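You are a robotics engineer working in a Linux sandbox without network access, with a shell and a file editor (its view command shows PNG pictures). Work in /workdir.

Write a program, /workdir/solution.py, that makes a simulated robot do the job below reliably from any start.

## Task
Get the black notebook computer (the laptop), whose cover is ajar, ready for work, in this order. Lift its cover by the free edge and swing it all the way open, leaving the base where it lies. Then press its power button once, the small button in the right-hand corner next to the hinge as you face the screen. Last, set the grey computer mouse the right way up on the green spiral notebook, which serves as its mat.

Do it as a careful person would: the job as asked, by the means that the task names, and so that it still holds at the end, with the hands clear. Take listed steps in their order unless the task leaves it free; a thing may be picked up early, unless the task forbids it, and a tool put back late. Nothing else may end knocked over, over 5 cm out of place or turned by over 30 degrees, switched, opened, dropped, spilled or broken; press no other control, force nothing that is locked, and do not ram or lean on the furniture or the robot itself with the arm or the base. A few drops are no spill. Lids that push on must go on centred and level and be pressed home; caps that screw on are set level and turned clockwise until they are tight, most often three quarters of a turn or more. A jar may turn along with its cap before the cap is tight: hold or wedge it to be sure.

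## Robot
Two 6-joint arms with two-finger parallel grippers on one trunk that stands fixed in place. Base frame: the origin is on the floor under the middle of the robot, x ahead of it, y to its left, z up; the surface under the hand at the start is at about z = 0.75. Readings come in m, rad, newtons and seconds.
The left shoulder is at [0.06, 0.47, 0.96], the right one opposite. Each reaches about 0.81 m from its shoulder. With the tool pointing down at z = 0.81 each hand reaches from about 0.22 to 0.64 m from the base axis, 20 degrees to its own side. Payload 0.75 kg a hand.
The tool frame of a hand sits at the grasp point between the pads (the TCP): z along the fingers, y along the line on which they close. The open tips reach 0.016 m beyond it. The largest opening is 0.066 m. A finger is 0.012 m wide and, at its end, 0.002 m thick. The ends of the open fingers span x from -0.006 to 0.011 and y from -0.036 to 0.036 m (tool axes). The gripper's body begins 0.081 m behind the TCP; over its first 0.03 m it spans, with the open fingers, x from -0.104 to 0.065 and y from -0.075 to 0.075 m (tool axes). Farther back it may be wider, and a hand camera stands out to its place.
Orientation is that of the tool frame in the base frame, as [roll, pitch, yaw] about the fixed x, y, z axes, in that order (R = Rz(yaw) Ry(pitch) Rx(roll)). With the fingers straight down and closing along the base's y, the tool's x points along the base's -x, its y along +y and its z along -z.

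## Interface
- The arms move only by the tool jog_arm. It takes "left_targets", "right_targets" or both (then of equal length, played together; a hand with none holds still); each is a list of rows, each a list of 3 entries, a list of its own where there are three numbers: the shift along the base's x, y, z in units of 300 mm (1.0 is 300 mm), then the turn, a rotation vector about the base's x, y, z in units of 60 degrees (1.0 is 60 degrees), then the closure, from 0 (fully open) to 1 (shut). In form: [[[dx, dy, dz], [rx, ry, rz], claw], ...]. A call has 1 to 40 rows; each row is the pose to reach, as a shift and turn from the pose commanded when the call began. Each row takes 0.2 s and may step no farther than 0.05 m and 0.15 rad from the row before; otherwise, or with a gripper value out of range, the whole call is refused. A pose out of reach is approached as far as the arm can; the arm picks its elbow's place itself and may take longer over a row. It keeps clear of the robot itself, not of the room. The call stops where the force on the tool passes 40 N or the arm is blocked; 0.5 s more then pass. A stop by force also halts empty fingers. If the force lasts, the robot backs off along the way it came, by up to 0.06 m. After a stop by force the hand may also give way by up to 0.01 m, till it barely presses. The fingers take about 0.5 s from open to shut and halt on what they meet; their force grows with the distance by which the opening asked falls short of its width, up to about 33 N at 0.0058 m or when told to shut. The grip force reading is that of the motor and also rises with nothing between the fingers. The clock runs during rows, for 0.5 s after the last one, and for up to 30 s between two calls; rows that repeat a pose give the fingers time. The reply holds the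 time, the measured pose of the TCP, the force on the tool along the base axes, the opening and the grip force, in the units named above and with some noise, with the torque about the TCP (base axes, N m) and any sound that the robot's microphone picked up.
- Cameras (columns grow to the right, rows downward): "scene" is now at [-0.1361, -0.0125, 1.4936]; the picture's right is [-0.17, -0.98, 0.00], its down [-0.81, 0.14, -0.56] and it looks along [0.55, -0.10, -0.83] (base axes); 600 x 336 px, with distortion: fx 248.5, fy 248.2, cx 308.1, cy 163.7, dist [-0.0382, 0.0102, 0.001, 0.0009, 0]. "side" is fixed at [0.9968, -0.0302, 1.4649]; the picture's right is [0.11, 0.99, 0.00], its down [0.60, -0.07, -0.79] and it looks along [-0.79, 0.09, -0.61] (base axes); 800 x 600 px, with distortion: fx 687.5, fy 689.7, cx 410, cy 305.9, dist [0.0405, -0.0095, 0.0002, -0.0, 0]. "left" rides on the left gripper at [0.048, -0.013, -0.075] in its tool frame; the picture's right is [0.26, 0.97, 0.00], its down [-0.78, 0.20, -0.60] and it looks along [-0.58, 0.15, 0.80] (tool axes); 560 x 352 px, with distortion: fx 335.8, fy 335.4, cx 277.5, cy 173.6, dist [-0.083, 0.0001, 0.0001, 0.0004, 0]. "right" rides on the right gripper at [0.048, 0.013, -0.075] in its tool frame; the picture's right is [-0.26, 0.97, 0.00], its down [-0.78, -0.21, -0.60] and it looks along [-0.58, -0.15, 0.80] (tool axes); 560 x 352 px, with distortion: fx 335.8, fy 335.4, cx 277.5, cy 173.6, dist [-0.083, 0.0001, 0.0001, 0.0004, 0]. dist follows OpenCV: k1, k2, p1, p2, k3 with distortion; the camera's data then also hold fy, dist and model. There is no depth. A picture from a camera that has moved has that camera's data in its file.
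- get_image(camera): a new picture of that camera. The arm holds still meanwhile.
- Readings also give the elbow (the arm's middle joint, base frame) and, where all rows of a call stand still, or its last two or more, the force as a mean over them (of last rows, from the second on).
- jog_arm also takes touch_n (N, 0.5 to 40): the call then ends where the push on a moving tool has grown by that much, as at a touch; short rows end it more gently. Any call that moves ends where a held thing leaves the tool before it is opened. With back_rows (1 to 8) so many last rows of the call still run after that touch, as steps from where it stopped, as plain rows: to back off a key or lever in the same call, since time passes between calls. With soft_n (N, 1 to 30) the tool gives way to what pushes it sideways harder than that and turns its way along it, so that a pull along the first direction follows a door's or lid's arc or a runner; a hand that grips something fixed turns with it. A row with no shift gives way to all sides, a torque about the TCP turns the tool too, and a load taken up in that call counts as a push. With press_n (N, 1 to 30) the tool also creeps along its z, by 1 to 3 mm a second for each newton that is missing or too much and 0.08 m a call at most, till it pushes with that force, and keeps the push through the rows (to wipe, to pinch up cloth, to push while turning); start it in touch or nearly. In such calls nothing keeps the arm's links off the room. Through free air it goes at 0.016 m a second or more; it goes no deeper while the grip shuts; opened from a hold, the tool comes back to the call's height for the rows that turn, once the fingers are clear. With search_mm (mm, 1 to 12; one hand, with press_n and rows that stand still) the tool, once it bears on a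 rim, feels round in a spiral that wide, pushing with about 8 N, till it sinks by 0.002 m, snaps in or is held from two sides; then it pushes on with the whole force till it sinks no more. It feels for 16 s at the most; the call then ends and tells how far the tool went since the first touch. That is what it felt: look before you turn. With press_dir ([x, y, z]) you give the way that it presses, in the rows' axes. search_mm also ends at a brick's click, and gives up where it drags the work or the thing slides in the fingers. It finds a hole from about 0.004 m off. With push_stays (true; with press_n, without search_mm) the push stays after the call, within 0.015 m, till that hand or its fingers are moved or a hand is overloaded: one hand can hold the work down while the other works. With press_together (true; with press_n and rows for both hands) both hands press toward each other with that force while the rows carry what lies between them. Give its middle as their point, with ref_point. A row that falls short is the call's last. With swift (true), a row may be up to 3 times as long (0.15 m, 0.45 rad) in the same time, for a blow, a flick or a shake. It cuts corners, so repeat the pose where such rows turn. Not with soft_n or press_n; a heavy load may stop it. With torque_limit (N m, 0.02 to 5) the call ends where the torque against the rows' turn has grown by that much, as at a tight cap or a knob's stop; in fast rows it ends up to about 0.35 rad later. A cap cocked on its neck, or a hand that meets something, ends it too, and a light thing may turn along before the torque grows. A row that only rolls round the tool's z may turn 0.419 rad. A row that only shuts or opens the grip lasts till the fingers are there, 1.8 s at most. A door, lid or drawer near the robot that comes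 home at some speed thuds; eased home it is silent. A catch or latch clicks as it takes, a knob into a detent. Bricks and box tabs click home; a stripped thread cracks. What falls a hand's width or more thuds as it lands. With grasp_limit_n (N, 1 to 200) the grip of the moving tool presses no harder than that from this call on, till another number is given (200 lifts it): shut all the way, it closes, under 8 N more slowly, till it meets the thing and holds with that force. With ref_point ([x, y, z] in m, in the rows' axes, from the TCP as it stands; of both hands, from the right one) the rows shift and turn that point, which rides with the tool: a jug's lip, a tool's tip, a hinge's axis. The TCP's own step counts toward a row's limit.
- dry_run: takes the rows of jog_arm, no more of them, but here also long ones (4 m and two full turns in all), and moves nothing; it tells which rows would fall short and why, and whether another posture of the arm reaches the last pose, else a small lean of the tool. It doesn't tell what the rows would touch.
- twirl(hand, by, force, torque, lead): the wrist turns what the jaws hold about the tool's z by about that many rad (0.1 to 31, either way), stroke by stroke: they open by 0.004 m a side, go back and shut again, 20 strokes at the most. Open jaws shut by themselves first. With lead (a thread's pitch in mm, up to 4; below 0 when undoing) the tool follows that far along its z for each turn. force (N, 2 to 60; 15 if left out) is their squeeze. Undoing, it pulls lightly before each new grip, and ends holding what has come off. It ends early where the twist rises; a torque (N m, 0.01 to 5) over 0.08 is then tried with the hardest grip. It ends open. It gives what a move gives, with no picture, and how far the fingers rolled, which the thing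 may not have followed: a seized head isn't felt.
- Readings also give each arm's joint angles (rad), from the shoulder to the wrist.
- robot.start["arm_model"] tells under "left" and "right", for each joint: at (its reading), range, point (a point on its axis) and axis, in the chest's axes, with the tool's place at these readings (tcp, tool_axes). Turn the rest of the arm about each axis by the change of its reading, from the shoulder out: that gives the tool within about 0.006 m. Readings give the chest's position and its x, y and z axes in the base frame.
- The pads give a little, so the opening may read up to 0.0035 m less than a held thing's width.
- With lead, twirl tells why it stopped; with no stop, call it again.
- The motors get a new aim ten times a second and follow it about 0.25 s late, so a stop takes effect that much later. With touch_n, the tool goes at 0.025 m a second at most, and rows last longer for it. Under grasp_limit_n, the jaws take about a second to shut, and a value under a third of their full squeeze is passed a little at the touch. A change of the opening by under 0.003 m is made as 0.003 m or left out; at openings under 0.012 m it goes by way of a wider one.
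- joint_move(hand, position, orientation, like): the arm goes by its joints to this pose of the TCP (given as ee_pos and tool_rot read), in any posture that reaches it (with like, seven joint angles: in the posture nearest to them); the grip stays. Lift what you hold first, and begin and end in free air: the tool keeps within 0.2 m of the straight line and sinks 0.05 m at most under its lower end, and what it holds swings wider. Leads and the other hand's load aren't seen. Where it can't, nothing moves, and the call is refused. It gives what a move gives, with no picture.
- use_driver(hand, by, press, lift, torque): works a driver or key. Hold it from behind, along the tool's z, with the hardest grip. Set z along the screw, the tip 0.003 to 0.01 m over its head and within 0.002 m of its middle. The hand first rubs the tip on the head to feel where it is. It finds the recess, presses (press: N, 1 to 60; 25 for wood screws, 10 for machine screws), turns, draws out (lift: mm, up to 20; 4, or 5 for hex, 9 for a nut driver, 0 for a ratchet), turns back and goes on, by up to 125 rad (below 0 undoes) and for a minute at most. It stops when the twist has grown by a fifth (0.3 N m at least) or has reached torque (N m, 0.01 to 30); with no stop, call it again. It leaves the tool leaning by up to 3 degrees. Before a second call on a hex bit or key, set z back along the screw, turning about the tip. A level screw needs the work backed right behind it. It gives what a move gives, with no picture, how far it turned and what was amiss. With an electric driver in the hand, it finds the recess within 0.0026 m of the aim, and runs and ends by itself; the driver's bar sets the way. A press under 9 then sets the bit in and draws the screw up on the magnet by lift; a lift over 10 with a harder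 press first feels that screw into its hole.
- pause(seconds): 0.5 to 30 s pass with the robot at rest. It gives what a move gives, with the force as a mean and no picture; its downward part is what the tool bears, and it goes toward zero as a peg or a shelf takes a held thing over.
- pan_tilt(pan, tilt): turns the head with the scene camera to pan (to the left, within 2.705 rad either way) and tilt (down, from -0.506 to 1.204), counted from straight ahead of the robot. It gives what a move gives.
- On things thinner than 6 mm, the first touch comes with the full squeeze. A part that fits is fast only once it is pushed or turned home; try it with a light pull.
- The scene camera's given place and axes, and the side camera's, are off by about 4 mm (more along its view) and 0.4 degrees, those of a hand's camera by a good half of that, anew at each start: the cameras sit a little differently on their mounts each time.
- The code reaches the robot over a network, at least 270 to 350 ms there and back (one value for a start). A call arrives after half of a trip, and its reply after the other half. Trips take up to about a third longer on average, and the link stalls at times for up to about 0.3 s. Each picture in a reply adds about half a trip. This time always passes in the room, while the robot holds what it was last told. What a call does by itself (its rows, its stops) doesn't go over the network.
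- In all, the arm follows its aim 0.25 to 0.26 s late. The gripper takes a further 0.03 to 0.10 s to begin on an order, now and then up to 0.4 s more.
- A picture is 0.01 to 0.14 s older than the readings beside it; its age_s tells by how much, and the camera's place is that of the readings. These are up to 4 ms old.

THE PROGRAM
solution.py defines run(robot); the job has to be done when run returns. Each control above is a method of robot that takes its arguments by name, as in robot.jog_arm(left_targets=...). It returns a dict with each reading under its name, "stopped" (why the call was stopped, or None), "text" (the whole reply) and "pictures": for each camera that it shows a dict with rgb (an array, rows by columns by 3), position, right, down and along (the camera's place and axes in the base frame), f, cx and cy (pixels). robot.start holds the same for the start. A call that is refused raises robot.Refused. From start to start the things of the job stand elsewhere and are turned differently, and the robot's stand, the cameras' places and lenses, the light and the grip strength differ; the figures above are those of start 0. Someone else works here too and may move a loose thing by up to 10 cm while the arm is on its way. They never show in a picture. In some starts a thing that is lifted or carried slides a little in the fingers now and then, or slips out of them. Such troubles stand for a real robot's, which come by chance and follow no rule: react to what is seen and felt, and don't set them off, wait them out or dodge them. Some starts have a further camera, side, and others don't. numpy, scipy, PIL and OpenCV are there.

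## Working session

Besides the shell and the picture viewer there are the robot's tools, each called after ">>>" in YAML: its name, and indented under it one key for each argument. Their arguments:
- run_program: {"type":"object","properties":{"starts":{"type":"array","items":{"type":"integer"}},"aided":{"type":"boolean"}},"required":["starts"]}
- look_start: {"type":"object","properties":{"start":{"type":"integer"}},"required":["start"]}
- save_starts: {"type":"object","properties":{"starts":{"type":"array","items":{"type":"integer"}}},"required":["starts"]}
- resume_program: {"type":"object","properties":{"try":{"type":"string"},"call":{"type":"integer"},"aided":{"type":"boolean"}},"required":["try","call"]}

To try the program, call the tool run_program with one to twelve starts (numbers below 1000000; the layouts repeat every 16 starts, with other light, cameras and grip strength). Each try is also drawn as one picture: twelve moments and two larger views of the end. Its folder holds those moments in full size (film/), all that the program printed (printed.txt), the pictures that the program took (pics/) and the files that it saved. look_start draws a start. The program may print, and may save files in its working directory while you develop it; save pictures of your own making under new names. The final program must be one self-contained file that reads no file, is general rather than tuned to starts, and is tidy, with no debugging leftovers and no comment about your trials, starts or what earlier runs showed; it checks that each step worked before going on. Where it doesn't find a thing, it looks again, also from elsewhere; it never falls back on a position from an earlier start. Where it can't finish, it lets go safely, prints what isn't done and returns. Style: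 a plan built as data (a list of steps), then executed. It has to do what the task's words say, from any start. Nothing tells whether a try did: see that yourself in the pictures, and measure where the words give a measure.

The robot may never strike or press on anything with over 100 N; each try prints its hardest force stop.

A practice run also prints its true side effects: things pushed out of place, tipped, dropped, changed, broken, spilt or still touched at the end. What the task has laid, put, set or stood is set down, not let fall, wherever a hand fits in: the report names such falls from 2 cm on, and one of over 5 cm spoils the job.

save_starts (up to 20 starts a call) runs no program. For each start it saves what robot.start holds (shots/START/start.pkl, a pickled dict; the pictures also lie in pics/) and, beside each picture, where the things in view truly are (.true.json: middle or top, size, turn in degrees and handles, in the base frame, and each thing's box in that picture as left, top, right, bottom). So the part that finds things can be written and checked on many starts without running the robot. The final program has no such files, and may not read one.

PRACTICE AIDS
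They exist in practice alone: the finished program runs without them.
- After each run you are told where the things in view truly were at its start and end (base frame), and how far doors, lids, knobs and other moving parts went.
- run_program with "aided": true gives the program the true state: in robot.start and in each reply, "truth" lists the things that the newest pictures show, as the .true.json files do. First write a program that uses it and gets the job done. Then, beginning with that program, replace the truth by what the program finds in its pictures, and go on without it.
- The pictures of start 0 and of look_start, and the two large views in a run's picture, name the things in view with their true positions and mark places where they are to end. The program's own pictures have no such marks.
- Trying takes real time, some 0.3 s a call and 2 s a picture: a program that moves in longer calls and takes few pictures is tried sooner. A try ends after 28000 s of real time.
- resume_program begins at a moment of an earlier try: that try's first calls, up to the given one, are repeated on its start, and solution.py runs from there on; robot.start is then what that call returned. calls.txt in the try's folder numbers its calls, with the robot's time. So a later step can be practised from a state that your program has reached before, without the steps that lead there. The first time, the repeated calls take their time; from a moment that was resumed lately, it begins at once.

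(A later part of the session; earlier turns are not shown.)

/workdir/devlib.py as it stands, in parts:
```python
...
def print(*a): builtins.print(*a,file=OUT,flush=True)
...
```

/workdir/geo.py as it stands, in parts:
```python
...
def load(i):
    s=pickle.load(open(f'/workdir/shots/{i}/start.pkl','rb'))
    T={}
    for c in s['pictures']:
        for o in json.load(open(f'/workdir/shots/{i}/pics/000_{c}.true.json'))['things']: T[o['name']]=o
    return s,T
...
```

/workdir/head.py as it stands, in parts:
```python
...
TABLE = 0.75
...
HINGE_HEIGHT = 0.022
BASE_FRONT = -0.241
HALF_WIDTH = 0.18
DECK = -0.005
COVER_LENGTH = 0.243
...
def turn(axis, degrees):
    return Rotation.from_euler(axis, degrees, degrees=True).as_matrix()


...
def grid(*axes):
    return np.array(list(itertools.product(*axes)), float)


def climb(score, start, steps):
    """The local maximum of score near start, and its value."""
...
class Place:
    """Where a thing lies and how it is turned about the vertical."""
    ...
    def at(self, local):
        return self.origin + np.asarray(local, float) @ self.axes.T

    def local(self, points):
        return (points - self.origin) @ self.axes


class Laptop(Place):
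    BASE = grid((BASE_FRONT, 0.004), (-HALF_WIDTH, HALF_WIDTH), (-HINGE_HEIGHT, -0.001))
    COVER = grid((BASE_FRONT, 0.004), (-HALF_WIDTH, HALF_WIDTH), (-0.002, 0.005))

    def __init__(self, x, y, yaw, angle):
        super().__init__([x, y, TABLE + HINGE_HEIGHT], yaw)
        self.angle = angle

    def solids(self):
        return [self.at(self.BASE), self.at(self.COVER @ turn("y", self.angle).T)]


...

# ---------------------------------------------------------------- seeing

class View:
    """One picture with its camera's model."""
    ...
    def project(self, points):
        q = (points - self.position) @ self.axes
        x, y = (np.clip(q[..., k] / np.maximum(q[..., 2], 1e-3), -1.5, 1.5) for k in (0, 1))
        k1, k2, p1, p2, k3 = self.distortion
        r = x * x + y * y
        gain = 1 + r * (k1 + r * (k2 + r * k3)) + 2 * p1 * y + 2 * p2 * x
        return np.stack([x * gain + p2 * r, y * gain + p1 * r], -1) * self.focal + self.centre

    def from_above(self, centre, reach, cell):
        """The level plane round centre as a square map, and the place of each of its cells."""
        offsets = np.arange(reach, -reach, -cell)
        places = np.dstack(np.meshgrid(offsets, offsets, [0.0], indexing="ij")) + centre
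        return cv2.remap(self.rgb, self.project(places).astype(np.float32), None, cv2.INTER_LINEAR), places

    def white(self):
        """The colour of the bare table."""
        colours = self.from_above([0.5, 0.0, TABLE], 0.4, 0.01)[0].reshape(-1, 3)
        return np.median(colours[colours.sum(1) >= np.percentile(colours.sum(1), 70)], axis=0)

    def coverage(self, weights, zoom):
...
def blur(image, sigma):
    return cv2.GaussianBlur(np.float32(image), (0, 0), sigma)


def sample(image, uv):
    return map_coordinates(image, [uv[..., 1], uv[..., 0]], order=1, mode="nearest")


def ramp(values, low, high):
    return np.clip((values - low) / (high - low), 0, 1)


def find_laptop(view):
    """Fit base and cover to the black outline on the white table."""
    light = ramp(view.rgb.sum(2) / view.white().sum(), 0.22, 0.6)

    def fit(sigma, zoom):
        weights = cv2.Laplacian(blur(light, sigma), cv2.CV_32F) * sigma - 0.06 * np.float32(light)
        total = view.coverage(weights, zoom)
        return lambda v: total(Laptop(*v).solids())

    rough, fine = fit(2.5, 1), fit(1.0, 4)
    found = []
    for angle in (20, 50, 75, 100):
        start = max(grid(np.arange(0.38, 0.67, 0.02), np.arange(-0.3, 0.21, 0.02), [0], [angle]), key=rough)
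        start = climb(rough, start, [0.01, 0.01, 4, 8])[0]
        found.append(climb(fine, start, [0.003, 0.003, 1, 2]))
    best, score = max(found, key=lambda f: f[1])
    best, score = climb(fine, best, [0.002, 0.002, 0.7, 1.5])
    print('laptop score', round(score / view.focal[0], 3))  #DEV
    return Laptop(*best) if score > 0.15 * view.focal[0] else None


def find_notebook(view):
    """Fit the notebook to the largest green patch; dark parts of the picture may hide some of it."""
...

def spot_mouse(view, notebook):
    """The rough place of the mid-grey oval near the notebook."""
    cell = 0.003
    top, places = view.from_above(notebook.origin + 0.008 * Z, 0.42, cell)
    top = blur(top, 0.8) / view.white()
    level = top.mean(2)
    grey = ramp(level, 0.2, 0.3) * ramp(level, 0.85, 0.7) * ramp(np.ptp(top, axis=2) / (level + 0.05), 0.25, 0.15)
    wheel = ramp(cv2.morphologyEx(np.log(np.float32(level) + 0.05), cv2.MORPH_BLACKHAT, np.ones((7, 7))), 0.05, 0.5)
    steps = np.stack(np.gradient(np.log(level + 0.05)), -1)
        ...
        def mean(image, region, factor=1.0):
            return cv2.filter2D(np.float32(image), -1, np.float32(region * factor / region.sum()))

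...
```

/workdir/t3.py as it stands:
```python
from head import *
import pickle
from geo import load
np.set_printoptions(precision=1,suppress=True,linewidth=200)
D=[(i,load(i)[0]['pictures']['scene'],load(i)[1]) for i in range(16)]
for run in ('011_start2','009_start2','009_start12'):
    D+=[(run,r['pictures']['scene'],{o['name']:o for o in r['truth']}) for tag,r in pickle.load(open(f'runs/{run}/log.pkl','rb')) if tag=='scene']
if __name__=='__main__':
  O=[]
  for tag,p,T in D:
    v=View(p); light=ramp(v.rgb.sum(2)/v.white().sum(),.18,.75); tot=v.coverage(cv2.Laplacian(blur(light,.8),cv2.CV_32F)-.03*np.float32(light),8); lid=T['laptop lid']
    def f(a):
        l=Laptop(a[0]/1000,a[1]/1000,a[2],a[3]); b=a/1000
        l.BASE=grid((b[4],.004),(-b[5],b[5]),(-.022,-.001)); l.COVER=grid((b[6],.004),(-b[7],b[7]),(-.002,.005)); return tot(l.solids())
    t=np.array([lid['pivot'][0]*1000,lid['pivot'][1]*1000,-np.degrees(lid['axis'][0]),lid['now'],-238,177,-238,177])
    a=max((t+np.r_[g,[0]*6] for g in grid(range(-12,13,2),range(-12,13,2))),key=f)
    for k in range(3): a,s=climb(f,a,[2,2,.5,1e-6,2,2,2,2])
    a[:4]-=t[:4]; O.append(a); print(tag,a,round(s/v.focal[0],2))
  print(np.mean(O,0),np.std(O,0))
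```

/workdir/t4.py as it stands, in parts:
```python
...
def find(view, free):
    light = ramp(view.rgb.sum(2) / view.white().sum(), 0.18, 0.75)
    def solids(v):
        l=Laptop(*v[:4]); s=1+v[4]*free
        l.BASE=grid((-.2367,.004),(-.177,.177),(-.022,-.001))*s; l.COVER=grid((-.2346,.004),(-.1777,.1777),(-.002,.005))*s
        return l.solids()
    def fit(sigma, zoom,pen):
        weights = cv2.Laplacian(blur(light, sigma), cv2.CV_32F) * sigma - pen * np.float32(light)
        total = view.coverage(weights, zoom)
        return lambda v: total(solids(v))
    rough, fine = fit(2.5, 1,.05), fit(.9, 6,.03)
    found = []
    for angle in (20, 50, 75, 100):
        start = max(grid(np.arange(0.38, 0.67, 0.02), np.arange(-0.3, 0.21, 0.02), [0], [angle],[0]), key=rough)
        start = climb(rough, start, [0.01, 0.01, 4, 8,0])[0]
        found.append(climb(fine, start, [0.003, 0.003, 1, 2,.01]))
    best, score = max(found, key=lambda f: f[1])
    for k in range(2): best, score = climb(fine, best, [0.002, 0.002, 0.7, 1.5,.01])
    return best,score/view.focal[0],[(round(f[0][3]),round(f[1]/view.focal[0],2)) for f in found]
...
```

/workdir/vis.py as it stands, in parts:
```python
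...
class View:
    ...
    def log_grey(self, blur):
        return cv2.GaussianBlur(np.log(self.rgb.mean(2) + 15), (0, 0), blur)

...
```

View /workdir/tmp/a.png

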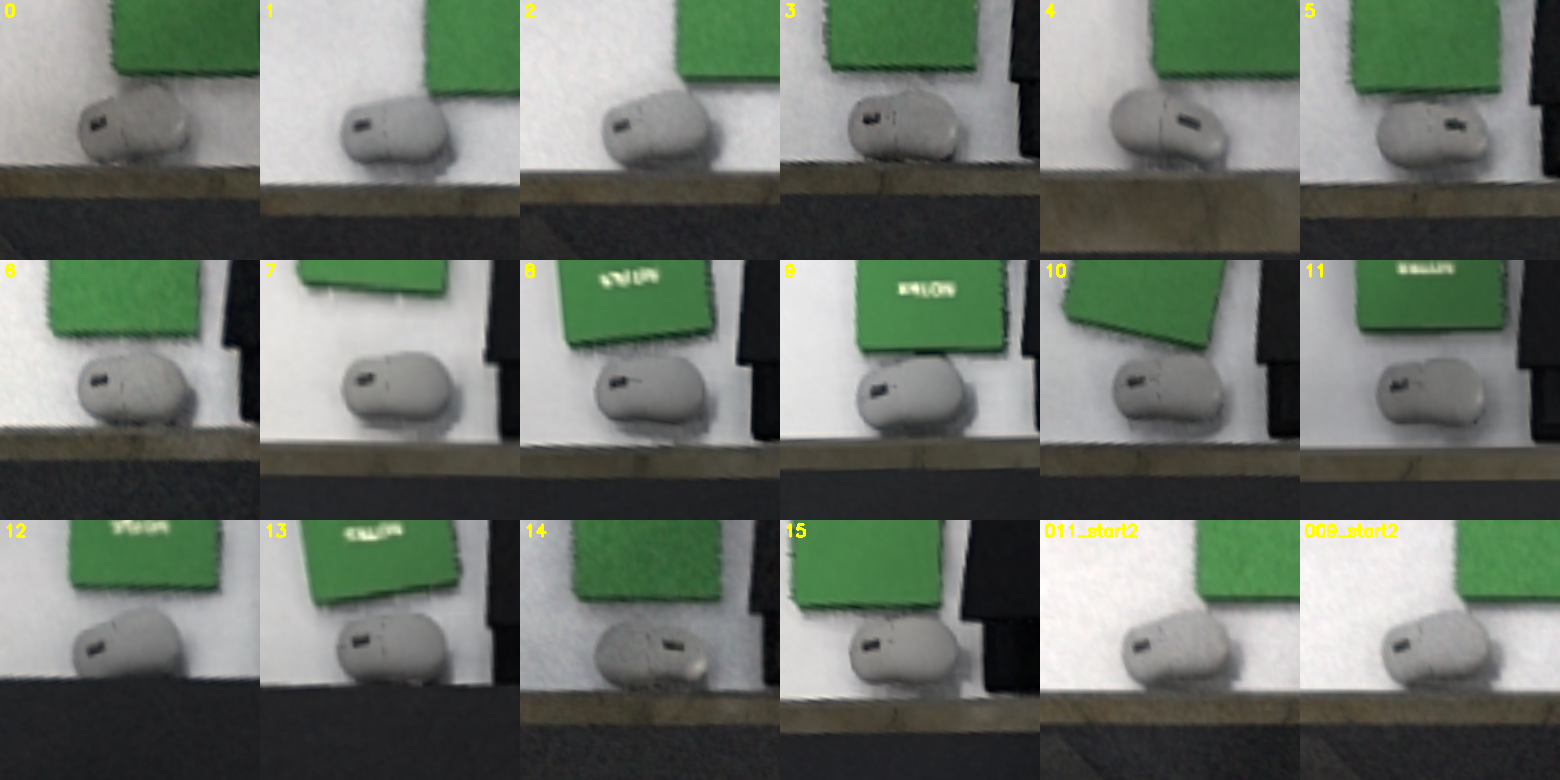

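```bash
cd /workdir && python3 - <<'EOF'
s=open('head.py').read()
s=s.replace('''BASE_FRONT = -0.241
HALF_WIDTH = 0.18
''','''BASE_FRONT = -0.2405
HALF_WIDTH = 0.1775
''')
s=s.replace('''    BASE = grid((BASE_FRONT, 0.004), (-HALF_WIDTH, HALF_WIDTH), (-HINGE_HEIGHT, -0.001))
    COVER = grid((BASE_FRONT, 0.004), (-HALF_WIDTH, HALF_WIDTH), (-0.002, 0.005))
''','''    BASE = grid((BASE_FRONT, 0.001), (-HALF_WIDTH, HALF_WIDTH), (-HINGE_HEIGHT, -0.001))
    COVER = grid((-0.238, 0.001), (-HALF_WIDTH, HALF_WIDTH), (-0.002, 0.005))
''')
s=s.replace('''        colours = self.from_above([0.5, 0.0, TABLE], 0.4, 0.01)[0].reshape(-1, 3)
        return np.median(colours[colours.sum(1) >= np.percentile(colours.sum(1), 70)], axis=0)
''','''        colours = self.rgb[::4, ::4].reshape(-1, 3)
        return np.median(colours[colours.sum(1) >= np.percentile(colours.sum(1), 80)], axis=0)
''')
s=s.replace('''view.white().sum(), 0.22, 0.6)''','''view.white().sum(), 0.18, 0.75)''')
s=s.replace('''* sigma - 0.06 * np.float32(light)''','''* sigma - 0.04 * np.float32(light)''')
s=s.replace('fit(2.5, 1), fit(1.0, 4)','fit(2.5, 1), fit(0.9, 6)')
s=s.replace('''    def white(self):''','''    def log_grey(self, sigma):
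        return blur(np.log(self.rgb.mean(2) + 15), sigma)

    def white(self):''')
s=s.replace('''# ---------------------------------------------------------------- seeing
''','''def mouse_shell(along, around):
    """Points on the mouse: along runs from -1 (rear) to 1 (nose), around is the angle from its ridge."""
    width = (1 - np.abs(along) ** 4.2) ** 0.54 * np.polyval([4.1, 9.4, 2.4, -6.2, 30.2], along)
    height = (1 - np.abs(along) ** 2.15) ** 0.555 * (27.1 - 5.4 * along)
    side, up = np.sin(around), np.cos(around)
    radius = (np.abs(side) ** 2.8 + np.abs(up) ** 2.8) ** (-1 / 2.8)
    shell = 56 * along, width * radius * side, 10.3 + np.where(up > 0, height, np.minimum(height, 10.3)) * radius * up
    return np.stack(np.broadcast_arrays(*shell), -1) / 1000


def unit(vectors):
    return vectors / (np.linalg.norm(vectors, axis=-1, keepdims=True) + 1e-12)


SHELL = mouse_shell(np.sin(np.linspace(-1.55, 1.55, 40))[:, None], np.linspace(-2.6, 2.6, 50))
SHELL_NORMALS = unit(np.cross(*np.gradient(SHELL, axis=(0, 1))))
CROSS_SEAM = mouse_shell(0.099, np.linspace(-1, 1, 31))
MIDDLE_SEAM = mouse_shell(np.r_[0.12:0.32:8j, 0.73:0.89:5j], 0.0)
WHEEL_SLOT = mouse_shell(np.linspace(0.34, 0.7, 8), 0.0)
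SLOT_NORMALS = np.repeat([Y, -Y, -X, X], [8, 8, 3, 3], axis=0)
SLOT_EDGES = np.vstack([WHEEL_SLOT + 0.0046 * Y, WHEEL_SLOT - 0.0046 * Y,
                        *(WHEEL_SLOT[end] + np.outer([-0.003, 0, 0.003], Y) for end in (0, -1))])
MOUSE_BACK = mouse_shell(np.linspace(-0.6, -0.1, 6)[:, None], np.linspace(-0.5, 0.5, 6))


# ---------------------------------------------------------------- seeing
''')
s=s[:s.index('def spot_mouse')]+'''def dark_spots(view, centre, reach):
    """Places near centre that look like a mouse's wheel: dark, on an even grey."""
    cell = 0.002
    top, places = view.from_above([centre[0], centre[1], TABLE + 0.036], reach, cell)
    level = blur(np.log(top.min(2) + 15), 1.2)
    ring = [np.roll(level, np.int32(np.round(7 * turn("z", a)[0, :2])), (0, 1)) for a in range(0, 360, 30)]
    low, high = np.sort(ring, axis=0)[[4, 10]]
    depth = (low - level - (high - low)) * view.shows(places) * (places[..., 0] < 0.68)
    peaks = (depth > 0.04) & (depth == cv2.dilate(depth, np.ones((9, 9))))
    return places[peaks][np.argsort(-depth[peaks])[:12]]


def find_mouse(view, centre, reach):
    """Fit the outline, seams and wheel slot of the grey mouse, searching within reach of centre."""
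    pixels_per_mm = view.focal[0] / np.linalg.norm(view.position - centre) / 1000

    def fit(sigma):
        image = view.log_grey(sigma)
        white = np.log(view.white().mean() + 15)

        def score(v):
            mouse = Place(v[:3], v[3])

            def across(points, normals, span):
                uv = view.project(mouse.at(points))
                step = unit(view.project(mouse.at(points + 1e-4 * normals)) - uv) * span * sigma
                return sample(image, np.array([uv - step, uv, uv + step])) * view.shows(uv)

            def seam(points, normal):
                before, on, after = across(points, normal, 2.5)
                return saturate((before + after) / 2 - on, 0.1 / min(sigma, 2.5)).mean()

            grazing = 1 - ((unit(mouse.local(view.position) - SHELL) * SHELL_NORMALS).sum(-1) / 0.15) ** 2
            inner, _, outer = across(SHELL[grazing > 0], SHELL_NORMALS[grazing > 0], 1.5)
            outline = np.average(saturate(np.abs(outer - inner), 0.1), weights=grazing[grazing > 0])
            inner, _, outer = across(SLOT_EDGES, SLOT_NORMALS, 1.5)
            slot = saturate(outer - inner, 0.3).mean()
            back = sample(image, view.project(mouse.at(MOUSE_BACK)))
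            flaws = 8 * np.abs(np.gradient(back)).mean() + ramp(white - back.mean(), 0.8, 1.4)
            globals()['TERMS'] = np.round([outline, slot, seam(CROSS_SEAM, X), seam(MIDDLE_SEAM, Y), flaws, white - back.mean()], 2) if globals().get('DBG') else 0  #DEV
            return (2 * outline + 1.5 * slot + seam(CROSS_SEAM, X) + 0.5 * seam(MIDDLE_SEAM, Y)
                    - flaws - ((v[2] - TABLE - 0.006) / 0.04 / min(pixels_per_mm, 1)) ** 2)

        return score

    rough, fine = fit(0.4 + 1.3 * pixels_per_mm), fit(0.5 + 0.25 * pixels_per_mm)
    starts = [np.r_[spot - turn("z", yaw) @ WHEEL_SLOT.mean(0), yaw]
              for spot in dark_spots(view, centre, reach) for yaw in range(0, 360, 10)]
    found = [climb(rough, start, [0.002, 0.002, 0.004, 4]) for start in sorted(starts, key=rough)[-6:]]
    found = [climb(fine, start, [0.001, 0.001, 0.002, 1.5]) for start, _ in sorted(found, key=lambda f: f[1])[-3:]]
    best, score = max(found, key=lambda f: f[1], default=(None, 0))
    globals().update(FOUND=found, FINE=fine, SCORE=score)  #DEV
    return Place(best[:3], best[3]) if score > 0 else None
'''
s=s.replace('''    def from_above(self''','''    def shows(self, uv):
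        return ((uv > 1) & (uv < np.array(self.rgb.shape[1::-1]) - 2)).all(-1)

    def from_above(self''').replace('view.shows(places)','view.shows(view.project(places))')
s=s.replace('''def find_laptop''','''def saturate(values, half):
    return values / (np.abs(values) + half)


def find_laptop''')
open('head.py','w').write(s)
EOF
cat > t1.py <<'EOF'
from head import *
import head,time,pickle
from t3 import D
np.set_printoptions(precision=1,suppress=True,linewidth=200)
head.print=lambda *a:print(a[1],end=' ')
def mtest(v,T,centre,reach):
    c=np.array(T['computer mouse']['centre']); t=time.time(); ds=head.dark_spots
    m=find_mouse(v,centre,reach); t=time.time()-t
    def terms(m):
        if m is None: return None
        head.DBG=1; head.FINE(np.r_[m.origin,m.yaw]); head.DBG=0; return f'{head.SCORE:.2f} {head.TERMS.tolist()}'
    S=ds(v,centre,reach); w=Place(c,T['computer mouse']['yaw']+90).at([.029,0,.015]); rank=np.linalg.norm(S-w,axis=1).argmin() if len(S) else -1
    print(m and (m.origin-c+.019*Z)*1000,m and round((m.yaw-90-T['computer mouse']['yaw']+180)%360-180),terms(m),f'r{rank}/{len(S)} {t:.1f}s',end=' F ')
    head.dark_spots=lambda *a:[s for s in ds(*a) if np.linalg.norm(s-c)>.07]
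    m=find_mouse(v,centre,reach); print(terms(m),m and np.round(m.origin[:2]*100)); head.dark_spots=ds
def test(tag,pic,T):
    v=View(pic); l=find_laptop(v); lid=T['laptop lid']
    print(tag,(l.origin-lid['pivot'])[:2]*1000,round(l.yaw+np.degrees(lid['axis'][0]),1),round(l.angle-lid['now'],1),end=' | ')
    n=find_notebook(v); print((n.origin-T['notebook']['centre'])[:2]*1000,round((n.yaw-T['notebook']['yaw'])%180-90,1),end=' | ')
    mtest(v,T,n.origin,.4)
if __name__=='__main__':
    for d in D: test(*d)
EOF
python3 t1.py
```

```text
0.281 0 [ 1.9 -0.3] -0.3 -0.2 | [ 1.5 -4.4] 0.5 | [328.2  -6.9   6.2] -82 1.92 [0.38, 0.61, 0.03, 0.75, 0.16, 0.13] r4/12 1.1s F 1.92 [0.38, 0.61, 0.03, 0.75, 0.16, 0.13] [61. 31.]
0.241 1 [-7.9  5.2] 0.6 -0.5 | [-7.2 -4.3] 1.1 | [-5.1 -7.   5.8] -1 2.07 [0.63, 0.54, 0.1, 0.1, 0.14, 0.27] r5/12 0.9s F 1.65 [0.25, 0.62, -0.0, 0.78, 0.15, -0.06] [58.  8.]
0.284 2 [-3.  -3.5] -0.2 0.0 | [-3.5 -7.9] 0.9 | [-1.7 -8.7  5.8] 0 1.93 [0.57, 0.52, 0.08, 0.11, 0.13, 0.27] r10/12 1.1s F 1.84 [0.44, 0.5, 0.09, 0.67, 0.21, 0.12] [65. 36.]
0.29 3 [1.2 7.9] -0.3 -0.0 | [2.7 5.8] -0.3 | [1.9 4.9 6.1] 3 1.93 [0.49, 0.59, 0.12, 0.08, 0.09, 0.5] r5/12 1.0s F 1.86 [0.29, 0.65, -0.04, 0.79, 0.05, 0.03] [58. 13.]
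0.287 4 [2.5 5.7] 0.2 -0.2 | [3.5 1.4] 0.7 | [324.4 -24.9   6. ] 44 2.19 [0.58, 0.51, 0.14, 0.63, 0.18, 0.11] r4/12 1.0s F 2.19 [0.58, 0.51, 0.14, 0.63, 0.18, 0.11] [66. 20.]
0.324 5 [-4.2  0.9] 0.2 0.3 | [-7.6 -4.4] 0.6 | [300.9 -22.7   6. ] 124 1.96 [0.55, 0.48, 0.11, 0.57, 0.24, 0.05] r5/12 1.0s F 1.96 [0.55, 0.48, 0.11, 0.57, 0.24, 0.05] [59. 19.]
0.309 6 [ 0.1 -1.1] -0.2 0.1 | [ 0.2 -4.7] 0.3 | [-1.2 -4.   6.1] 0 2.05 [0.59, 0.59, 0.08, 0.06, 0.13, 0.37] r3/12 1.2s F 1.64 [0.38, 0.55, -0.02, 0.56, 0.22, 0.01] [59. 26.]
0.316 7 [ 0.  -6.8] -0.1 0.1 | [ 2.4 -8.9] 0.1 | [381.8   9.7   5.9] 25 2.32 [0.72, 0.21, 0.42, 0.34, 0.03, -0.1] r8/12 1.0s F 2.32 [0.72, 0.21, 0.42, 0.34, 0.03, -0.1] [68. 21.]
0.302 8 [-1.9 -0.5] -0.1 0.4 | [-2.3  2.4] -0.3 | [-2.1 -0.8  5.8] 2 2.19 [0.66, 0.57, 0.03, 0.23, 0.13, 0.39] r5/12 1.0s F 2.33 [0.49, 0.55, 0.32, 0.65, 0.12, 0.01] [60. 23.]
0.297 9 [-5.6  2.9] 0.2 0.3 | [-8.3  1.6] -0.6 | [319.9 128.9   5.8] 78 2.35 [0.63, 0.55, 0.61, 0.43, 0.56, 0.16] r3/12 1.0s F 2.35 [0.63, 0.55, 0.61, 0.43, 0.56, 0.16] [60. 35.]
0.284 10 [-1.2  6.8] -0.0 0.0 | [-3.3  0.6] 0.0 | [-1.9  0.9  5.8] -1 2.09 [0.59, 0.55, 0.09, 0.21, 0.1, 0.46] r4/12 0.9s F 1.87 [0.53, 0.47, 0.16, 0.16, 0.13, 0.11] [61. 27.]
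0.302 11 [-2.1  3.6] 0.2 -0.1 | [-5.2  1. ] 1.6 | [241.7 -42.1   6. ] -86 2.45 [0.42, 0.6, 0.37, 0.76, 0.04, 0.77] r5/12 1.0s F 2.45 [0.42, 0.6, 0.37, 0.76, 0.04, 0.77] [54. 16.]
0.293 12 [-1.   4.6] -0.1 0.4 | [-0.3  5. ] -0.2 | [0.1 1.9 5.8] 1 1.93 [0.58, 0.54, 0.05, 0.09, 0.14, 0.36] r4/12 0.9s F 1.90 [0.6, 0.47, -0.06, 0.32, 0.11, 0.11] [57. 26.]
0.269 13 [ 3.1 -1.7] -0.1 0.6 | [1. 1.] 0.8 | [ 0.4 -2.7  5.8] 1 2.17 [0.62, 0.56, 0.1, 0.2, 0.13, 0.37] r4/12 1.0s F 2.15 [0.53, 0.44, 0.68, 0.34, 0.4, 0.24] [57. 31.]
0.226 14 [-9.6  5.1] 0.2 0.2 | [-10.1  -3.7] 0.6 | [307.7  23.2   6.1] 37 1.94 [0.39, 0.42, 0.56, 0.18, 0.11, 0.07] r4/12 1.0s F 1.94 [0.39, 0.42, 0.56, 0.18, 0.11, 0.07] [58. 24.]
0.316 15 [-1.   9.3] 0.4 0.1 | [-5.2  3.7] 0.2 | [-3.8  4.7  5.8] 1 2.16 [0.61, 0.6, 0.06, 0.18, 0.11, 0.39] r4/12 1.0s F 2.20 [0.47, 0.47, 0.35, 0.68, 0.14, 0.04] [59. 29.]
0.408 011_start2 [ 1.9 -3.1] -0.2 -0.3 | [-4.1 -8.4] 0.4 | [-1.  -8.1  5.7] 1 1.91 [0.56, 0.52, 0.08, 0.09, 0.1, 0.32] r8/12 1.0s F 1.31 [0.64, 0.46, 0.19, 0.69, 1.19, 0.79] [59. 41.]
0.342 009_start2 [ 2.4 -3.4] -0.3 -0.9 | [-2.8 -8.3] 0.3 | [-1.6 -8.6  5.8] -1 1.94 [0.56, 0.53, 0.09, 0.1, 0.1, 0.31] r6/12 1.0s F 1.48 [0.34, 0.48, 0.02, 0.34, 0.09, 0.73] [44. 30.]
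0.323 009_start12 [3.4 4.3] 0.1 -0.5 | [0.2 7.2] 0.9 | [330.8 128.5   6.1] 77 1.92 [0.57, 0.49, 0.48, 0.01, 0.43, 0.25] r2/12 0.9s F 1.92 [0.57, 0.49, 0.48, 0.01, 0.43, 0.24] [57. 33.]
```

```bash
cd /workdir && python3 - <<'EOF'
s=open('head.py').read()
s=s.replace('''MOUSE_BACK = mouse_shell(np.linspace(-0.6, -0.1, 6)[:, None], np.linspace(-0.5, 0.5, 6))
''','''PLAIN_SHELL = np.linalg.norm(SHELL[..., None, :] - WHEEL_SLOT, axis=-1).min(-1) > 0.012
''')
a=s.index('            grazing = 1 -'); b=s.index('        return score\n')
s=s[:a]+'''            facing = (unit(mouse.local(view.position) - SHELL) * SHELL_NORMALS).sum(-1)
            rim = np.abs(facing) < 0.15
            inner, _, outer = across(SHELL[rim], SHELL_NORMALS[rim], 1.5)
            outline = np.average(saturate(np.abs(outer - inner), 0.1), weights=0.15 - np.abs(facing[rim]))
            inner, _, outer = across(SLOT_EDGES, SLOT_NORMALS, 1.5)
            slot = saturate(outer - inner, 0.3).mean()
            seams = (seam(CROSS_SEAM, X) + 0.5 * seam(MIDDLE_SEAM, Y)) * ramp(pixels_per_mm, 0.4, 1.0)
            body = sample(image, view.project(mouse.at(SHELL[PLAIN_SHELL & (facing > 0.55)])))
            flaws = 4 * body.std() + ramp(white - body.mean(), 0.8, 1.4)
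            globals()['TERMS'] = np.round([outline, slot, seams, flaws, white - body.mean()], 2) if globals().get('DBG') else 0  #DEV
            return 2 * outline + 1.5 * slot + seams - flaws - ((v[2] - TABLE - 0.006) / 0.04 / min(pixels_per_mm, 1)) ** 2

'''+s[b:]
s=s.replace('[:12]]','[:25]]')
open('head.py','w').write(s)
EOF
python3 t1.py | cut -d'|' -f3; cat > t8.py <<'EOF'
from t1 import *
for run,ids in (('016_start14',(5,7,13,23,25,30,34)),('015_start0',(5,7,13,15,23,25,30,34)),('012_start12',(2,6,11,13)),('012_start5',(2,6,11,13)),('012_start0',(11,13))):
    L=pickle.load(open(f'runs/{run}/log.pkl','rb'))
    for i in ids:
        r=L[i][1]; T={o['name']:o for o in r['truth']}; print(run,i,end=' '); mtest(View(r['pictures']['left']),T,np.array(T['computer mouse']['centre']),.15)
EOF
python3 t8.py
```

```text
 [329.4  -8.    5.7] -79 1.42 [0.36, 0.64, 0.0, 0.25, 0.1] r4/25 1.5s F 1.42 [0.36, 0.64, 0.0, 0.25, 0.1] [61. 31.]
 [-6.4 -7.2  6. ] -4 1.26 [0.63, 0.54, 0.0, 0.81, 0.48] r5/25 1.4s F 1.30 [0.23, 0.64, -0.0, 0.12, -0.06] [57.  7.]
 [354.3 -12.7   6. ] -58 1.52 [0.47, 0.55, 0.0, 0.25, -0.0] r10/25 1.3s F 1.52 [0.47, 0.55, 0.0, 0.25, -0.0] [64. 35.]
 [319.   65.4   6. ] -12 1.30 [0.53, 0.34, -0.0, 0.26, 0.06] r5/25 1.4s F 1.30 [0.53, 0.34, -0.0, 0.26, 0.06] [59. 23.]
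 [318.7 -66.8   5.9] 144 1.18 [0.62, 0.53, -0.0, 0.87, 0.14] r4/25 1.4s F 1.18 [0.62, 0.53, -0.0, 0.87, 0.14] [65. 16.]
 [298.3 -35.6   5.8] 145 1.43 [0.47, 0.53, -0.0, 0.31, 0.02] r5/25 1.3s F 1.43 [0.47, 0.53, -0.0, 0.31, 0.02] [59. 17.]
 [298.1 -79.6   6. ] -62 1.29 [0.26, 0.61, -0.0, 0.16, 0.0] r3/25 1.4s F 1.29 [0.26, 0.61, -0.0, 0.16, 0.0] [58. 13.]
 [256.7  55.7   6. ] -80 1.46 [0.4, 0.54, 0.0, 0.15, 0.59] r8/25 1.4s F 1.47 [0.41, 0.54, 0.0, 0.16, 0.59] [55. 26.]
 [3.6 0.6 5.5] 12 1.43 [0.64, 0.52, 0.0, 0.65, 0.5] r5/25 1.4s F 1.37 [0.25, 0.69, -0.0, 0.18, 0.04] [ 63. -15.]
 [298.5  36.8   5.9] -37 1.39 [0.35, 0.61, -0.0, 0.23, -0.03] r3/25 1.3s F 1.39 [0.35, 0.61, -0.0, 0.23, -0.03] [58. 26.]
 [-0.3  1.4  5.7] 1 1.20 [0.58, 0.53, 0.0, 0.75, 0.6] r4/25 1.3s F 1.25 [0.18, 0.63, 0.0, 0.06, -0.01] [57.  9.]
 [241.3 -42.7   6.1] -84 1.49 [0.43, 0.6, 0.0, 0.27, 0.78] r5/25 1.5s F 1.49 [0.43, 0.6, 0.0, 0.27, 0.78] [54. 16.]
 [ 358.3 -128.7    6. ] -134 1.15 [0.3, 0.59, -0.0, 0.33, -0.01] r4/25 1.3s F 1.15 [0.3, 0.59, -0.0, 0.33, -0.01] [59.  7.]
 [340.  -70.6   6.4] -107 1.48 [0.38, 0.59, 0.0, 0.16, -0.03] r4/25 1.4s F 1.48 [0.38, 0.59, 0.0, 0.16, -0.03] [58.  8.]
 [ 280.1 -104.7    6. ] 76 1.22 [0.26, 0.56, 0.0, 0.14, 0.04] r4/25 1.4s F 1.22 [0.26, 0.56, 0.0, 0.14, 0.04] [56. 11.]
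 [-1.6  5.5  5.6] 5 1.51 [0.61, 0.58, 0.0, 0.58, 0.52] r4/25 1.4s F 1.39 [0.45, 0.38, -0.0, 0.08, 0.08] [ 65. -12.]
 [175.1   8.6   6. ] -99 1.08 [0.39, 0.32, -0.0, 0.17, 0.02] r8/25 1.4s F 1.08 [0.39, 0.32, -0.0, 0.17, 0.02] [46. 37.]
 [157.2 -59.    6. ] -75 1.33 [0.34, 0.48, 0.0, 0.07, 0.72] r6/25 1.4s F 1.33 [0.34, 0.48, 0.0, 0.07, 0.72] [44. 30.]
 [155.6 -39.6   5.5] -20 1.19 [0.49, 0.32, 0.0, 0.27, 0.69] r2/25 1.4s F 1.19 [0.49, 0.32, 0.0, 0.27, 0.69] [39. 16.]
016_start14 5 [ 4.4  3.  -1.4] 2 1.11 [0.34, 0.36, 0.13, 0.21, 0.33] r0/12 1.0s F None None
016_start14 7 [ 4.9 -5.1 -0.9] 3 2.05 [0.44, 0.61, 0.59, 0.31, 0.38] r1/17 1.2s F 0.37 [0.25, 0.03, 0.05, 0.23, 0.44] [25. 25.]
016_start14 13 [-60.6  95.7   3.5] 131 0.59 [0.37, 0.14, 0.09, 0.44, 0.22] r1/12 1.2s F 0.59 [0.37, 0.14, 0.09, 0.44, 0.22] [22. 31.]
016_start14 23 [-69.  112.9 -10.9] 132 0.79 [0.46, 0.13, 0.14, 0.28, 0.22] r1/8 1.1s F 0.79 [0.46, 0.13, 0.14, 0.28, 0.22] [21. 32.]
016_start14 25 [-48.9 105.5  -3.4] 145 0.56 [0.36, 0.09, 0.16, 0.41, 0.23] r2/10 1.0s F 0.56 [0.36, 0.09, 0.16, 0.41, 0.23] [23. 32.]
016_start14 30 [ 3.  -1.7 -2.1] 2 1.72 [0.4, 0.51, 0.71, 0.51, 0.18] r0/6 1.0s F None None
016_start14 34 [-0.2 -1.7 -0.7] 2 1.80 [0.37, 0.57, 0.82, 0.59, 0.36] r0/11 1.2s F None None
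015_start0 5 [-10.1  -2.2  -7.1] 2 2.22 [0.43, 0.66, 0.66, 0.18, 0.41] r2/10 1.1s F 0.29 [0.16, 0.06, 0.07, 0.19, 0.44] [23. 33.]
015_start0 7 [-7.8 -6.8 -1.4] 2 2.16 [0.41, 0.63, 0.69, 0.27, 0.54] r1/14 1.2s F 0.50 [0.36, 0.06, 0.07, 0.38, 0.29] [22. 39.]
015_start0 13 [-4.   0.9 -3.2] 3 2.28 [0.46, 0.63, 0.73, 0.26, 0.45] r1/10 1.0s F 0.91 [0.48, 0.13, 0.13, 0.35, 0.18] [22. 39.]
015_start0 15 [-5.   2.3 -4. ] 3 2.03 [0.41, 0.64, 0.59, 0.3, 0.39] r1/10 0.9s F 0.40 [0.3, 0.23, 0.07, 0.6, 0.32] [27. 27.]
015_start0 23 [-2.9  1.3 -2.8] 3 2.26 [0.44, 0.63, 0.8, 0.32, 0.49] r1/9 1.1s F 1.00 [0.49, 0.14, 0.17, 0.38, 0.17] [22. 40.]
015_start0 25 [-0.4 -1.1  1.1] 3 1.98 [0.19, 0.65, 0.95, 0.31, 0.6] r1/8 1.0s F 0.96 [0.52, 0.15, 0.15, 0.4, 0.18] [22. 42.]
015_start0 30 [-2.1 -5.9  3. ] 2 1.73 [0.35, 0.53, 0.94, 0.69, 0.44] r1/13 1.2s F 0.78 [0.5, 0.22, 0.0, 0.47, 0.34] [28. 24.]
015_start0 34 [ -3.2 -26.4   1.1] 127 0.59 [0.28, 0.19, 0.21, 0.45, 0.32] r2/9 0.9s F 0.08 [0.51, 0.04, 0.21, 1.21, 1.48] [20. 20.]
012_start12 2 [ 0.1 -5.7 -0.8] -1 0.97 [0.08, 0.62, 0.66, 0.77, 0.51] r1/3 0.9s F 0.29 [0.16, 0.31, 0.1, 0.57, 0.18] [27. 25.]
012_start12 6 [-2.2 -4.5 -0.6] -1 1.50 [0.16, 0.58, 0.8, 0.48, 0.57] r1/6 0.9s F None None
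012_start12 11 [-2.4 -4.6  0.7] -1 1.51 [0.21, 0.57, 0.72, 0.47, 0.59] r2/9 1.2s F 0.66 [0.32, 0.08, 0.13, 0.21, -0.04] [22. 32.]
012_start12 13 [ -6.7 -11.5   3.5] 14 0.06 [0.14, 0.31, 0.19, 0.86, 0.67] r0/2 0.7s F None None
012_start5 2 [-80.9  41.8   1.8] -120 0.50 [0.2, 0.26, 0.16, 0.44, 0.56] r3/10 1.2s F 0.50 [0.2, 0.26, 0.16, 0.44, 0.56] [21. 25.]
012_start5 6 [-4.9  6.8  3.5] 6 1.63 [0.38, 0.59, 0.41, 0.42, 0.46] r1/13 1.2s F 0.23 [0.22, 0.14, 0.16, 0.52, 0.09] [23. 35.]
012_start5 11 [-2.6  8.1  3.1] 7 1.41 [0.38, 0.53, 0.37, 0.51, 0.23] r2/6 0.9s F None None
012_start5 13 [-1.5  6.   4.7] 6 1.42 [0.45, 0.46, 0.41, 0.58, 0.23] r2/7 0.9s F None None
012_start0 11 [ 0.6  2.7 -0.9] 5 1.60 [0.25, 0.6, 0.6, 0.37, 0.58] r1/6 0.9s F None None
012_start0 13 [0.6 1.8 0. ] 4 1.57 [0.25, 0.62, 0.56, 0.4, 0.52] r1/5 0.9s F None None
```

```bash
cd /workdir && python3 - <<'EOF'
s=open('head.py').read()
s=s.replace('''PLAIN_SHELL = np.linalg.norm(SHELL[..., None, :] - WHEEL_SLOT, axis=-1).min(-1) > 0.012
''','''PLAIN_SHELL = mouse_shell(*np.vstack([grid(np.r_[-0.7:-0.05:6j], np.r_[-0.6:0.6:5j]), grid(np.r_[0.2:0.7:6j], (-0.6, 0.6))]).T)
''')
s=s.replace('''            body = sample(image, view.project(mouse.at(SHELL[PLAIN_SHELL & (facing > 0.55)])))
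            flaws = 4 * body.std() + ramp(white - body.mean(), 0.8, 1.4)
''','''            body = sample(shade, view.project(mouse.at(PLAIN_SHELL)))
            flaws = 2 * body.std() + np.interp(body.mean(), [0.1, 0.25, 0.8, 1.4], [0.5, 0, 0, 1.5])
''').replace('white - body.mean()]','body.mean()]').replace('''        white = np.log(view.white().mean() + 15)
''','').replace('''
    def fit(sigma):
        image = view.log_grey''','''    shade = -np.log((blur(view.rgb, 0.7) / view.white()).min(2) + 0.05)

    def fit(sigma):
        image = view.log_grey''')
s=s.replace('''level = blur(np.log(top.min(2) + 15), 1.2)''','''level = blur(np.log(top.min(2) + 15), 1.8)''')
s=s.replace('''    starts = [np.r_[spot - turn("z", yaw) @ WHEEL_SLOT.mean(0), yaw]
              for spot in dark_spots(view, centre, reach) for yaw in range(0, 360, 10)]
    found = [climb(rough, start, [0.002, 0.002, 0.004, 4]) for start in sorted(starts, key=rough)[-6:]]
''','''    starts = [max((np.r_[spot - turn("z", yaw) @ wheel, yaw] for yaw in range(first, first + 90, 10) for wheel in WHEEL_SLOT[[2, 5]]), key=rough)
              for spot in dark_spots(view, centre, reach) for first in range(-40, 320, 90)]
    found = [climb(rough, start, [0.003, 0.003, 0.004, 4]) for start in sorted(starts, key=rough)[-8:]]
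''').replace('[:25]]','[:16]]')
open('head.py','w').write(s)
EOF
python3 t1.py | cut -d'|' -f3 & python3 t8.py > tmp/t8.txt; wait; cat tmp/t8.txt
```

```text
 [-0.6 -5.6  6.1] -5 1.70 [0.48, 0.55, 0.0, 0.09, 0.58] r5/16 1.8s F 1.14 [0.47, 0.5, -0.0, 0.54, 0.26] [62. 33.]
 [-5.7 -6.8  5.8] -3 1.92 [0.63, 0.54, 0.0, 0.16, 0.26] r3/16 1.8s F 0.93 [0.36, 0.55, -0.0, 0.63, -0.07] [56. 21.]
 [-1.9 -8.3  5.8] -1 1.79 [0.58, 0.51, 0.0, 0.14, 0.26] r10/16 1.9s F 1.11 [0.48, 0.54, 0.0, 0.66, 0.07] [64. 35.]
 [5.5 6.  5.8] 9 1.70 [0.49, 0.55, 0.0, 0.11, 0.49] r3/16 2.1s F 0.99 [0.41, 0.54, 0.0, 0.63, 0.25] [57. 26.]
 [1.7 4.6 5.8] -1 1.82 [0.55, 0.57, 0.0, 0.13, 0.45] r2/16 1.8s F 1.16 [0.62, 0.53, -0.0, 0.87, 0.4] [65. 16.]
 [-6.3 -0.8  5.8] -1 1.95 [0.59, 0.58, 0.0, 0.1, 0.45] r5/16 1.7s F 1.12 [0.36, 0.63, 0.0, 0.53, -0.05] [54. 10.]
 [ 3.7 -2.8  5.8] 8 1.88 [0.57, 0.56, 0.0, 0.1, 0.34] r3/16 1.8s F 1.32 [0.6, 0.48, 0.0, 0.6, 0.67] [65. 25.]
 [-0.7 -8.7  6. ] -1 2.04 [0.68, 0.56, 0.0, 0.15, 0.25] r7/16 1.7s F 1.41 [0.47, 0.6, -0.0, 0.43, 0.71] [59. 20.]
 [2.1 0.  5.6] 10 2.01 [0.64, 0.55, 0.0, 0.09, 0.38] r5/16 1.8s F 1.38 [0.55, 0.68, 0.0, 0.74, 0.44] [62. 24.]
 [-6.9 -2.2  5.9] 2 2.04 [0.63, 0.6, 0.0, 0.11, 0.32] r2/16 2.1s F 1.01 [0.56, 0.46, -0.0, 0.79, 0.52] [62. 24.]
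 [-1.9  1.1  5.8] -1 1.87 [0.59, 0.54, 0.0, 0.12, 0.47] r3/16 2.1s F 0.85 [0.22, 0.62, 0.0, 0.52, -0.07] [58. 10.]
 [-5.7 -3.   6. ] 0 1.74 [0.53, 0.53, 0.0, 0.1, 0.56] r3/16 2.0s F 1.46 [0.46, 0.49, -0.0, 0.21, 0.26] [55. 29.]
 [0.1 2.2 5.8] 1 1.80 [0.59, 0.54, 0.0, 0.18, 0.37] r4/16 1.9s F 1.05 [0.53, 0.46, 0.0, 0.7, 0.28] [58. 27.]
 [ 5.  -1.2  5.7] 11 1.90 [0.63, 0.52, 0.0, 0.14, 0.35] r5/16 2.1s F 1.16 [0.57, 0.58, -0.0, 0.86, 0.65] [62. 10.]
 [ -7.2 -58.3   6. ] 173 1.68 [0.52, 0.52, -0.0, 0.14, 0.42] r5/16 1.8s F 1.19 [0.65, 0.42, 0.0, 0.74, 0.44] [61. 17.]
 [-3.6  4.7  5.8] 1 2.03 [0.61, 0.6, 0.0, 0.09, 0.4] r3/16 1.7s F 1.18 [0.49, 0.56, 0.0, 0.62, 0.59] [68. 20.]
 [-1.3 -8.2  5.8] 0 1.76 [0.55, 0.52, 0.0, 0.12, 0.31] r6/16 1.6s F 0.76 [0.44, 0.45, 0.0, 0.79, 0.8] [22. -0.]
 [-1.9 -8.7  5.9] -1 1.78 [0.56, 0.53, 0.0, 0.12, 0.29] r4/16 1.5s F 0.99 [0.47, 0.48, 0.0, 0.69, 0.71] [67. 19.]
 [-0.3  1.6  6. ] 0 1.69 [0.54, 0.53, 0.0, 0.2, 0.33] r1/16 1.7s F 1.15 [0.44, 0.43, 0.0, 0.38, 0.91] [38. 16.]
016_start14 5 [ 5.  -2.7  0.2] 2 2.41 [0.47, 0.63, 0.62, 0.09, 0.32] r0/9 1.4s F 0.23 [0.14, 0.17, 0.1, 0.4, 0.6] [25. 14.]
016_start14 7 [ 5.  -5.4 -0.5] 3 2.27 [0.44, 0.61, 0.59, 0.09, 0.4] r0/16 2.0s F 0.56 [0.38, 0.06, 0.03, 0.31, 0.7] [24. 13.]
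016_start14 13 [12.  -6.1  6.9] -17 0.46 [0.21, 0.22, 0.11, 0.4, 0.27] r1/11 1.7s F 0.77 [0.49, 0.02, 0.01, 0.23, 0.43] [23. 24.]
016_start14 23 [ 1.9 -3.5  0.9] 1 2.10 [0.3, 0.64, 0.83, 0.27, 0.47] r1/9 1.5s F 0.64 [0.43, -0.01, 0.06, 0.27, 0.42] [24. 25.]
016_start14 25 [-49.2 107.3  -0.3] 143 0.64 [0.42, 0.08, 0.07, 0.36, 0.49] r2/11 1.9s F 0.64 [0.42, 0.08, 0.07, 0.36, 0.49] [23. 32.]
016_start14 30 [-4.7 -5.4  3.6] 36 0.93 [0.38, 0.26, 0.02, 0.24, 0.25] r0/7 1.4s F 0.02 [0.22, 0.05, 0.66, 1.12, 0.51] [32. 15.]
016_start14 34 [ 0.2 -1.5  0.1] 2 2.20 [0.37, 0.58, 0.81, 0.2, 0.38] r0/12 1.9s F None None
015_start0 5 [-9.  -5.3 -3.1] 2 2.26 [0.38, 0.66, 0.67, 0.1, 0.39] r2/8 1.6s F 0.44 [0.24, 0.03, 0.08, 0.16, 0.42] [20. 39.]
015_start0 7 [-6.5 -8.7  1.4] 2 2.26 [0.39, 0.63, 0.69, 0.14, 0.51] r3/10 1.6s F 0.65 [0.38, 0.03, 0.03, 0.16, 0.57] [22. 45.]
015_start0 13 [-4.   0.9 -3.2] 3 2.32 [0.46, 0.63, 0.72, 0.22, 0.43] r1/6 1.5s F 0.35 [0.25, -0.01, 0.07, 0.2, 0.38] [24. 35.]
015_start0 15 [-5.   2.4 -4.1] 3 2.07 [0.42, 0.64, 0.59, 0.25, 0.35] r1/6 1.3s F 0.36 [0.23, 0.09, 0.07, 0.32, 0.41] [22. 38.]
015_start0 23 [-2.9  1.4 -2.8] 3 2.33 [0.44, 0.63, 0.8, 0.25, 0.46] r1/7 1.4s F 0.51 [0.38, 0.03, 0.03, 0.19, 0.34] [21. 38.]
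015_start0 25 [-0.4 -1.1  1.1] 3 2.03 [0.19, 0.65, 0.95, 0.27, 0.6] r1/6 1.3s F 0.95 [0.5, 0.15, 0.09, 0.36, 0.42] [23. 41.]
015_start0 30 [-9.6 -8.4  4.4] -15 1.17 [0.45, 0.28, 0.06, 0.21, 0.36] r1/9 1.6s F 0.83 [0.22, 0.3, 0.16, 0.22, 0.37] [29. 27.]
015_start0 34 [-2.5 -2.6  0.2] 1 1.86 [0.37, 0.43, 0.79, 0.29, 0.41] r2/7 2.0s F None None
012_start12 2 [ 0.4 -6.4  2.7] -1 1.41 [0.1, 0.61, 0.65, 0.35, 0.48] r1/2 1.1s F 0.13 [0.16, 0.3, 0.11, 0.73, 0.07] [27. 25.]
012_start12 6 [-1.3 -5.7  2.4] -1 1.67 [0.16, 0.62, 0.77, 0.33, 0.61] r1/5 1.2s F None None
012_start12 11 [-2.4 -4.6  0.7] -1 1.67 [0.21, 0.57, 0.72, 0.31, 0.61] r1/6 1.5s F None None
012_start12 13 None None None r0/1 0.7s F None None
012_start5 2 [-82.7  36.5   3.7] -135 0.63 [0.18, 0.26, 0.09, 0.21, 0.72] r2/6 1.6s F 0.63 [0.18, 0.26, 0.09, 0.21, 0.72] [21. 25.]
012_start5 6 [-5.   6.8  3.4] 6 1.71 [0.39, 0.59, 0.4, 0.34, 0.37] r1/11 1.7s F 0.66 [0.37, 0.21, 0.13, 0.52, 0.66] [21. 34.]
012_start5 11 [-3.6 12.7 -2.9] 7 1.18 [0.3, 0.63, 0.45, 0.76, 0.15] r1/6 2.1s F None None
012_start5 13 [-3.6 12.8 -2.5] 7 1.27 [0.35, 0.63, 0.48, 0.8, 0.14] r1/7 2.5s F None None
012_start0 11 [1.3 0.5 1.4] 4 1.61 [0.23, 0.6, 0.62, 0.37, 0.59] r1/4 1.5s F None None
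012_start0 13 [ 1.5 -0.1  2.1] 4 1.57 [0.24, 0.62, 0.56, 0.38, 0.56] r2/4 1.6s F None None
```

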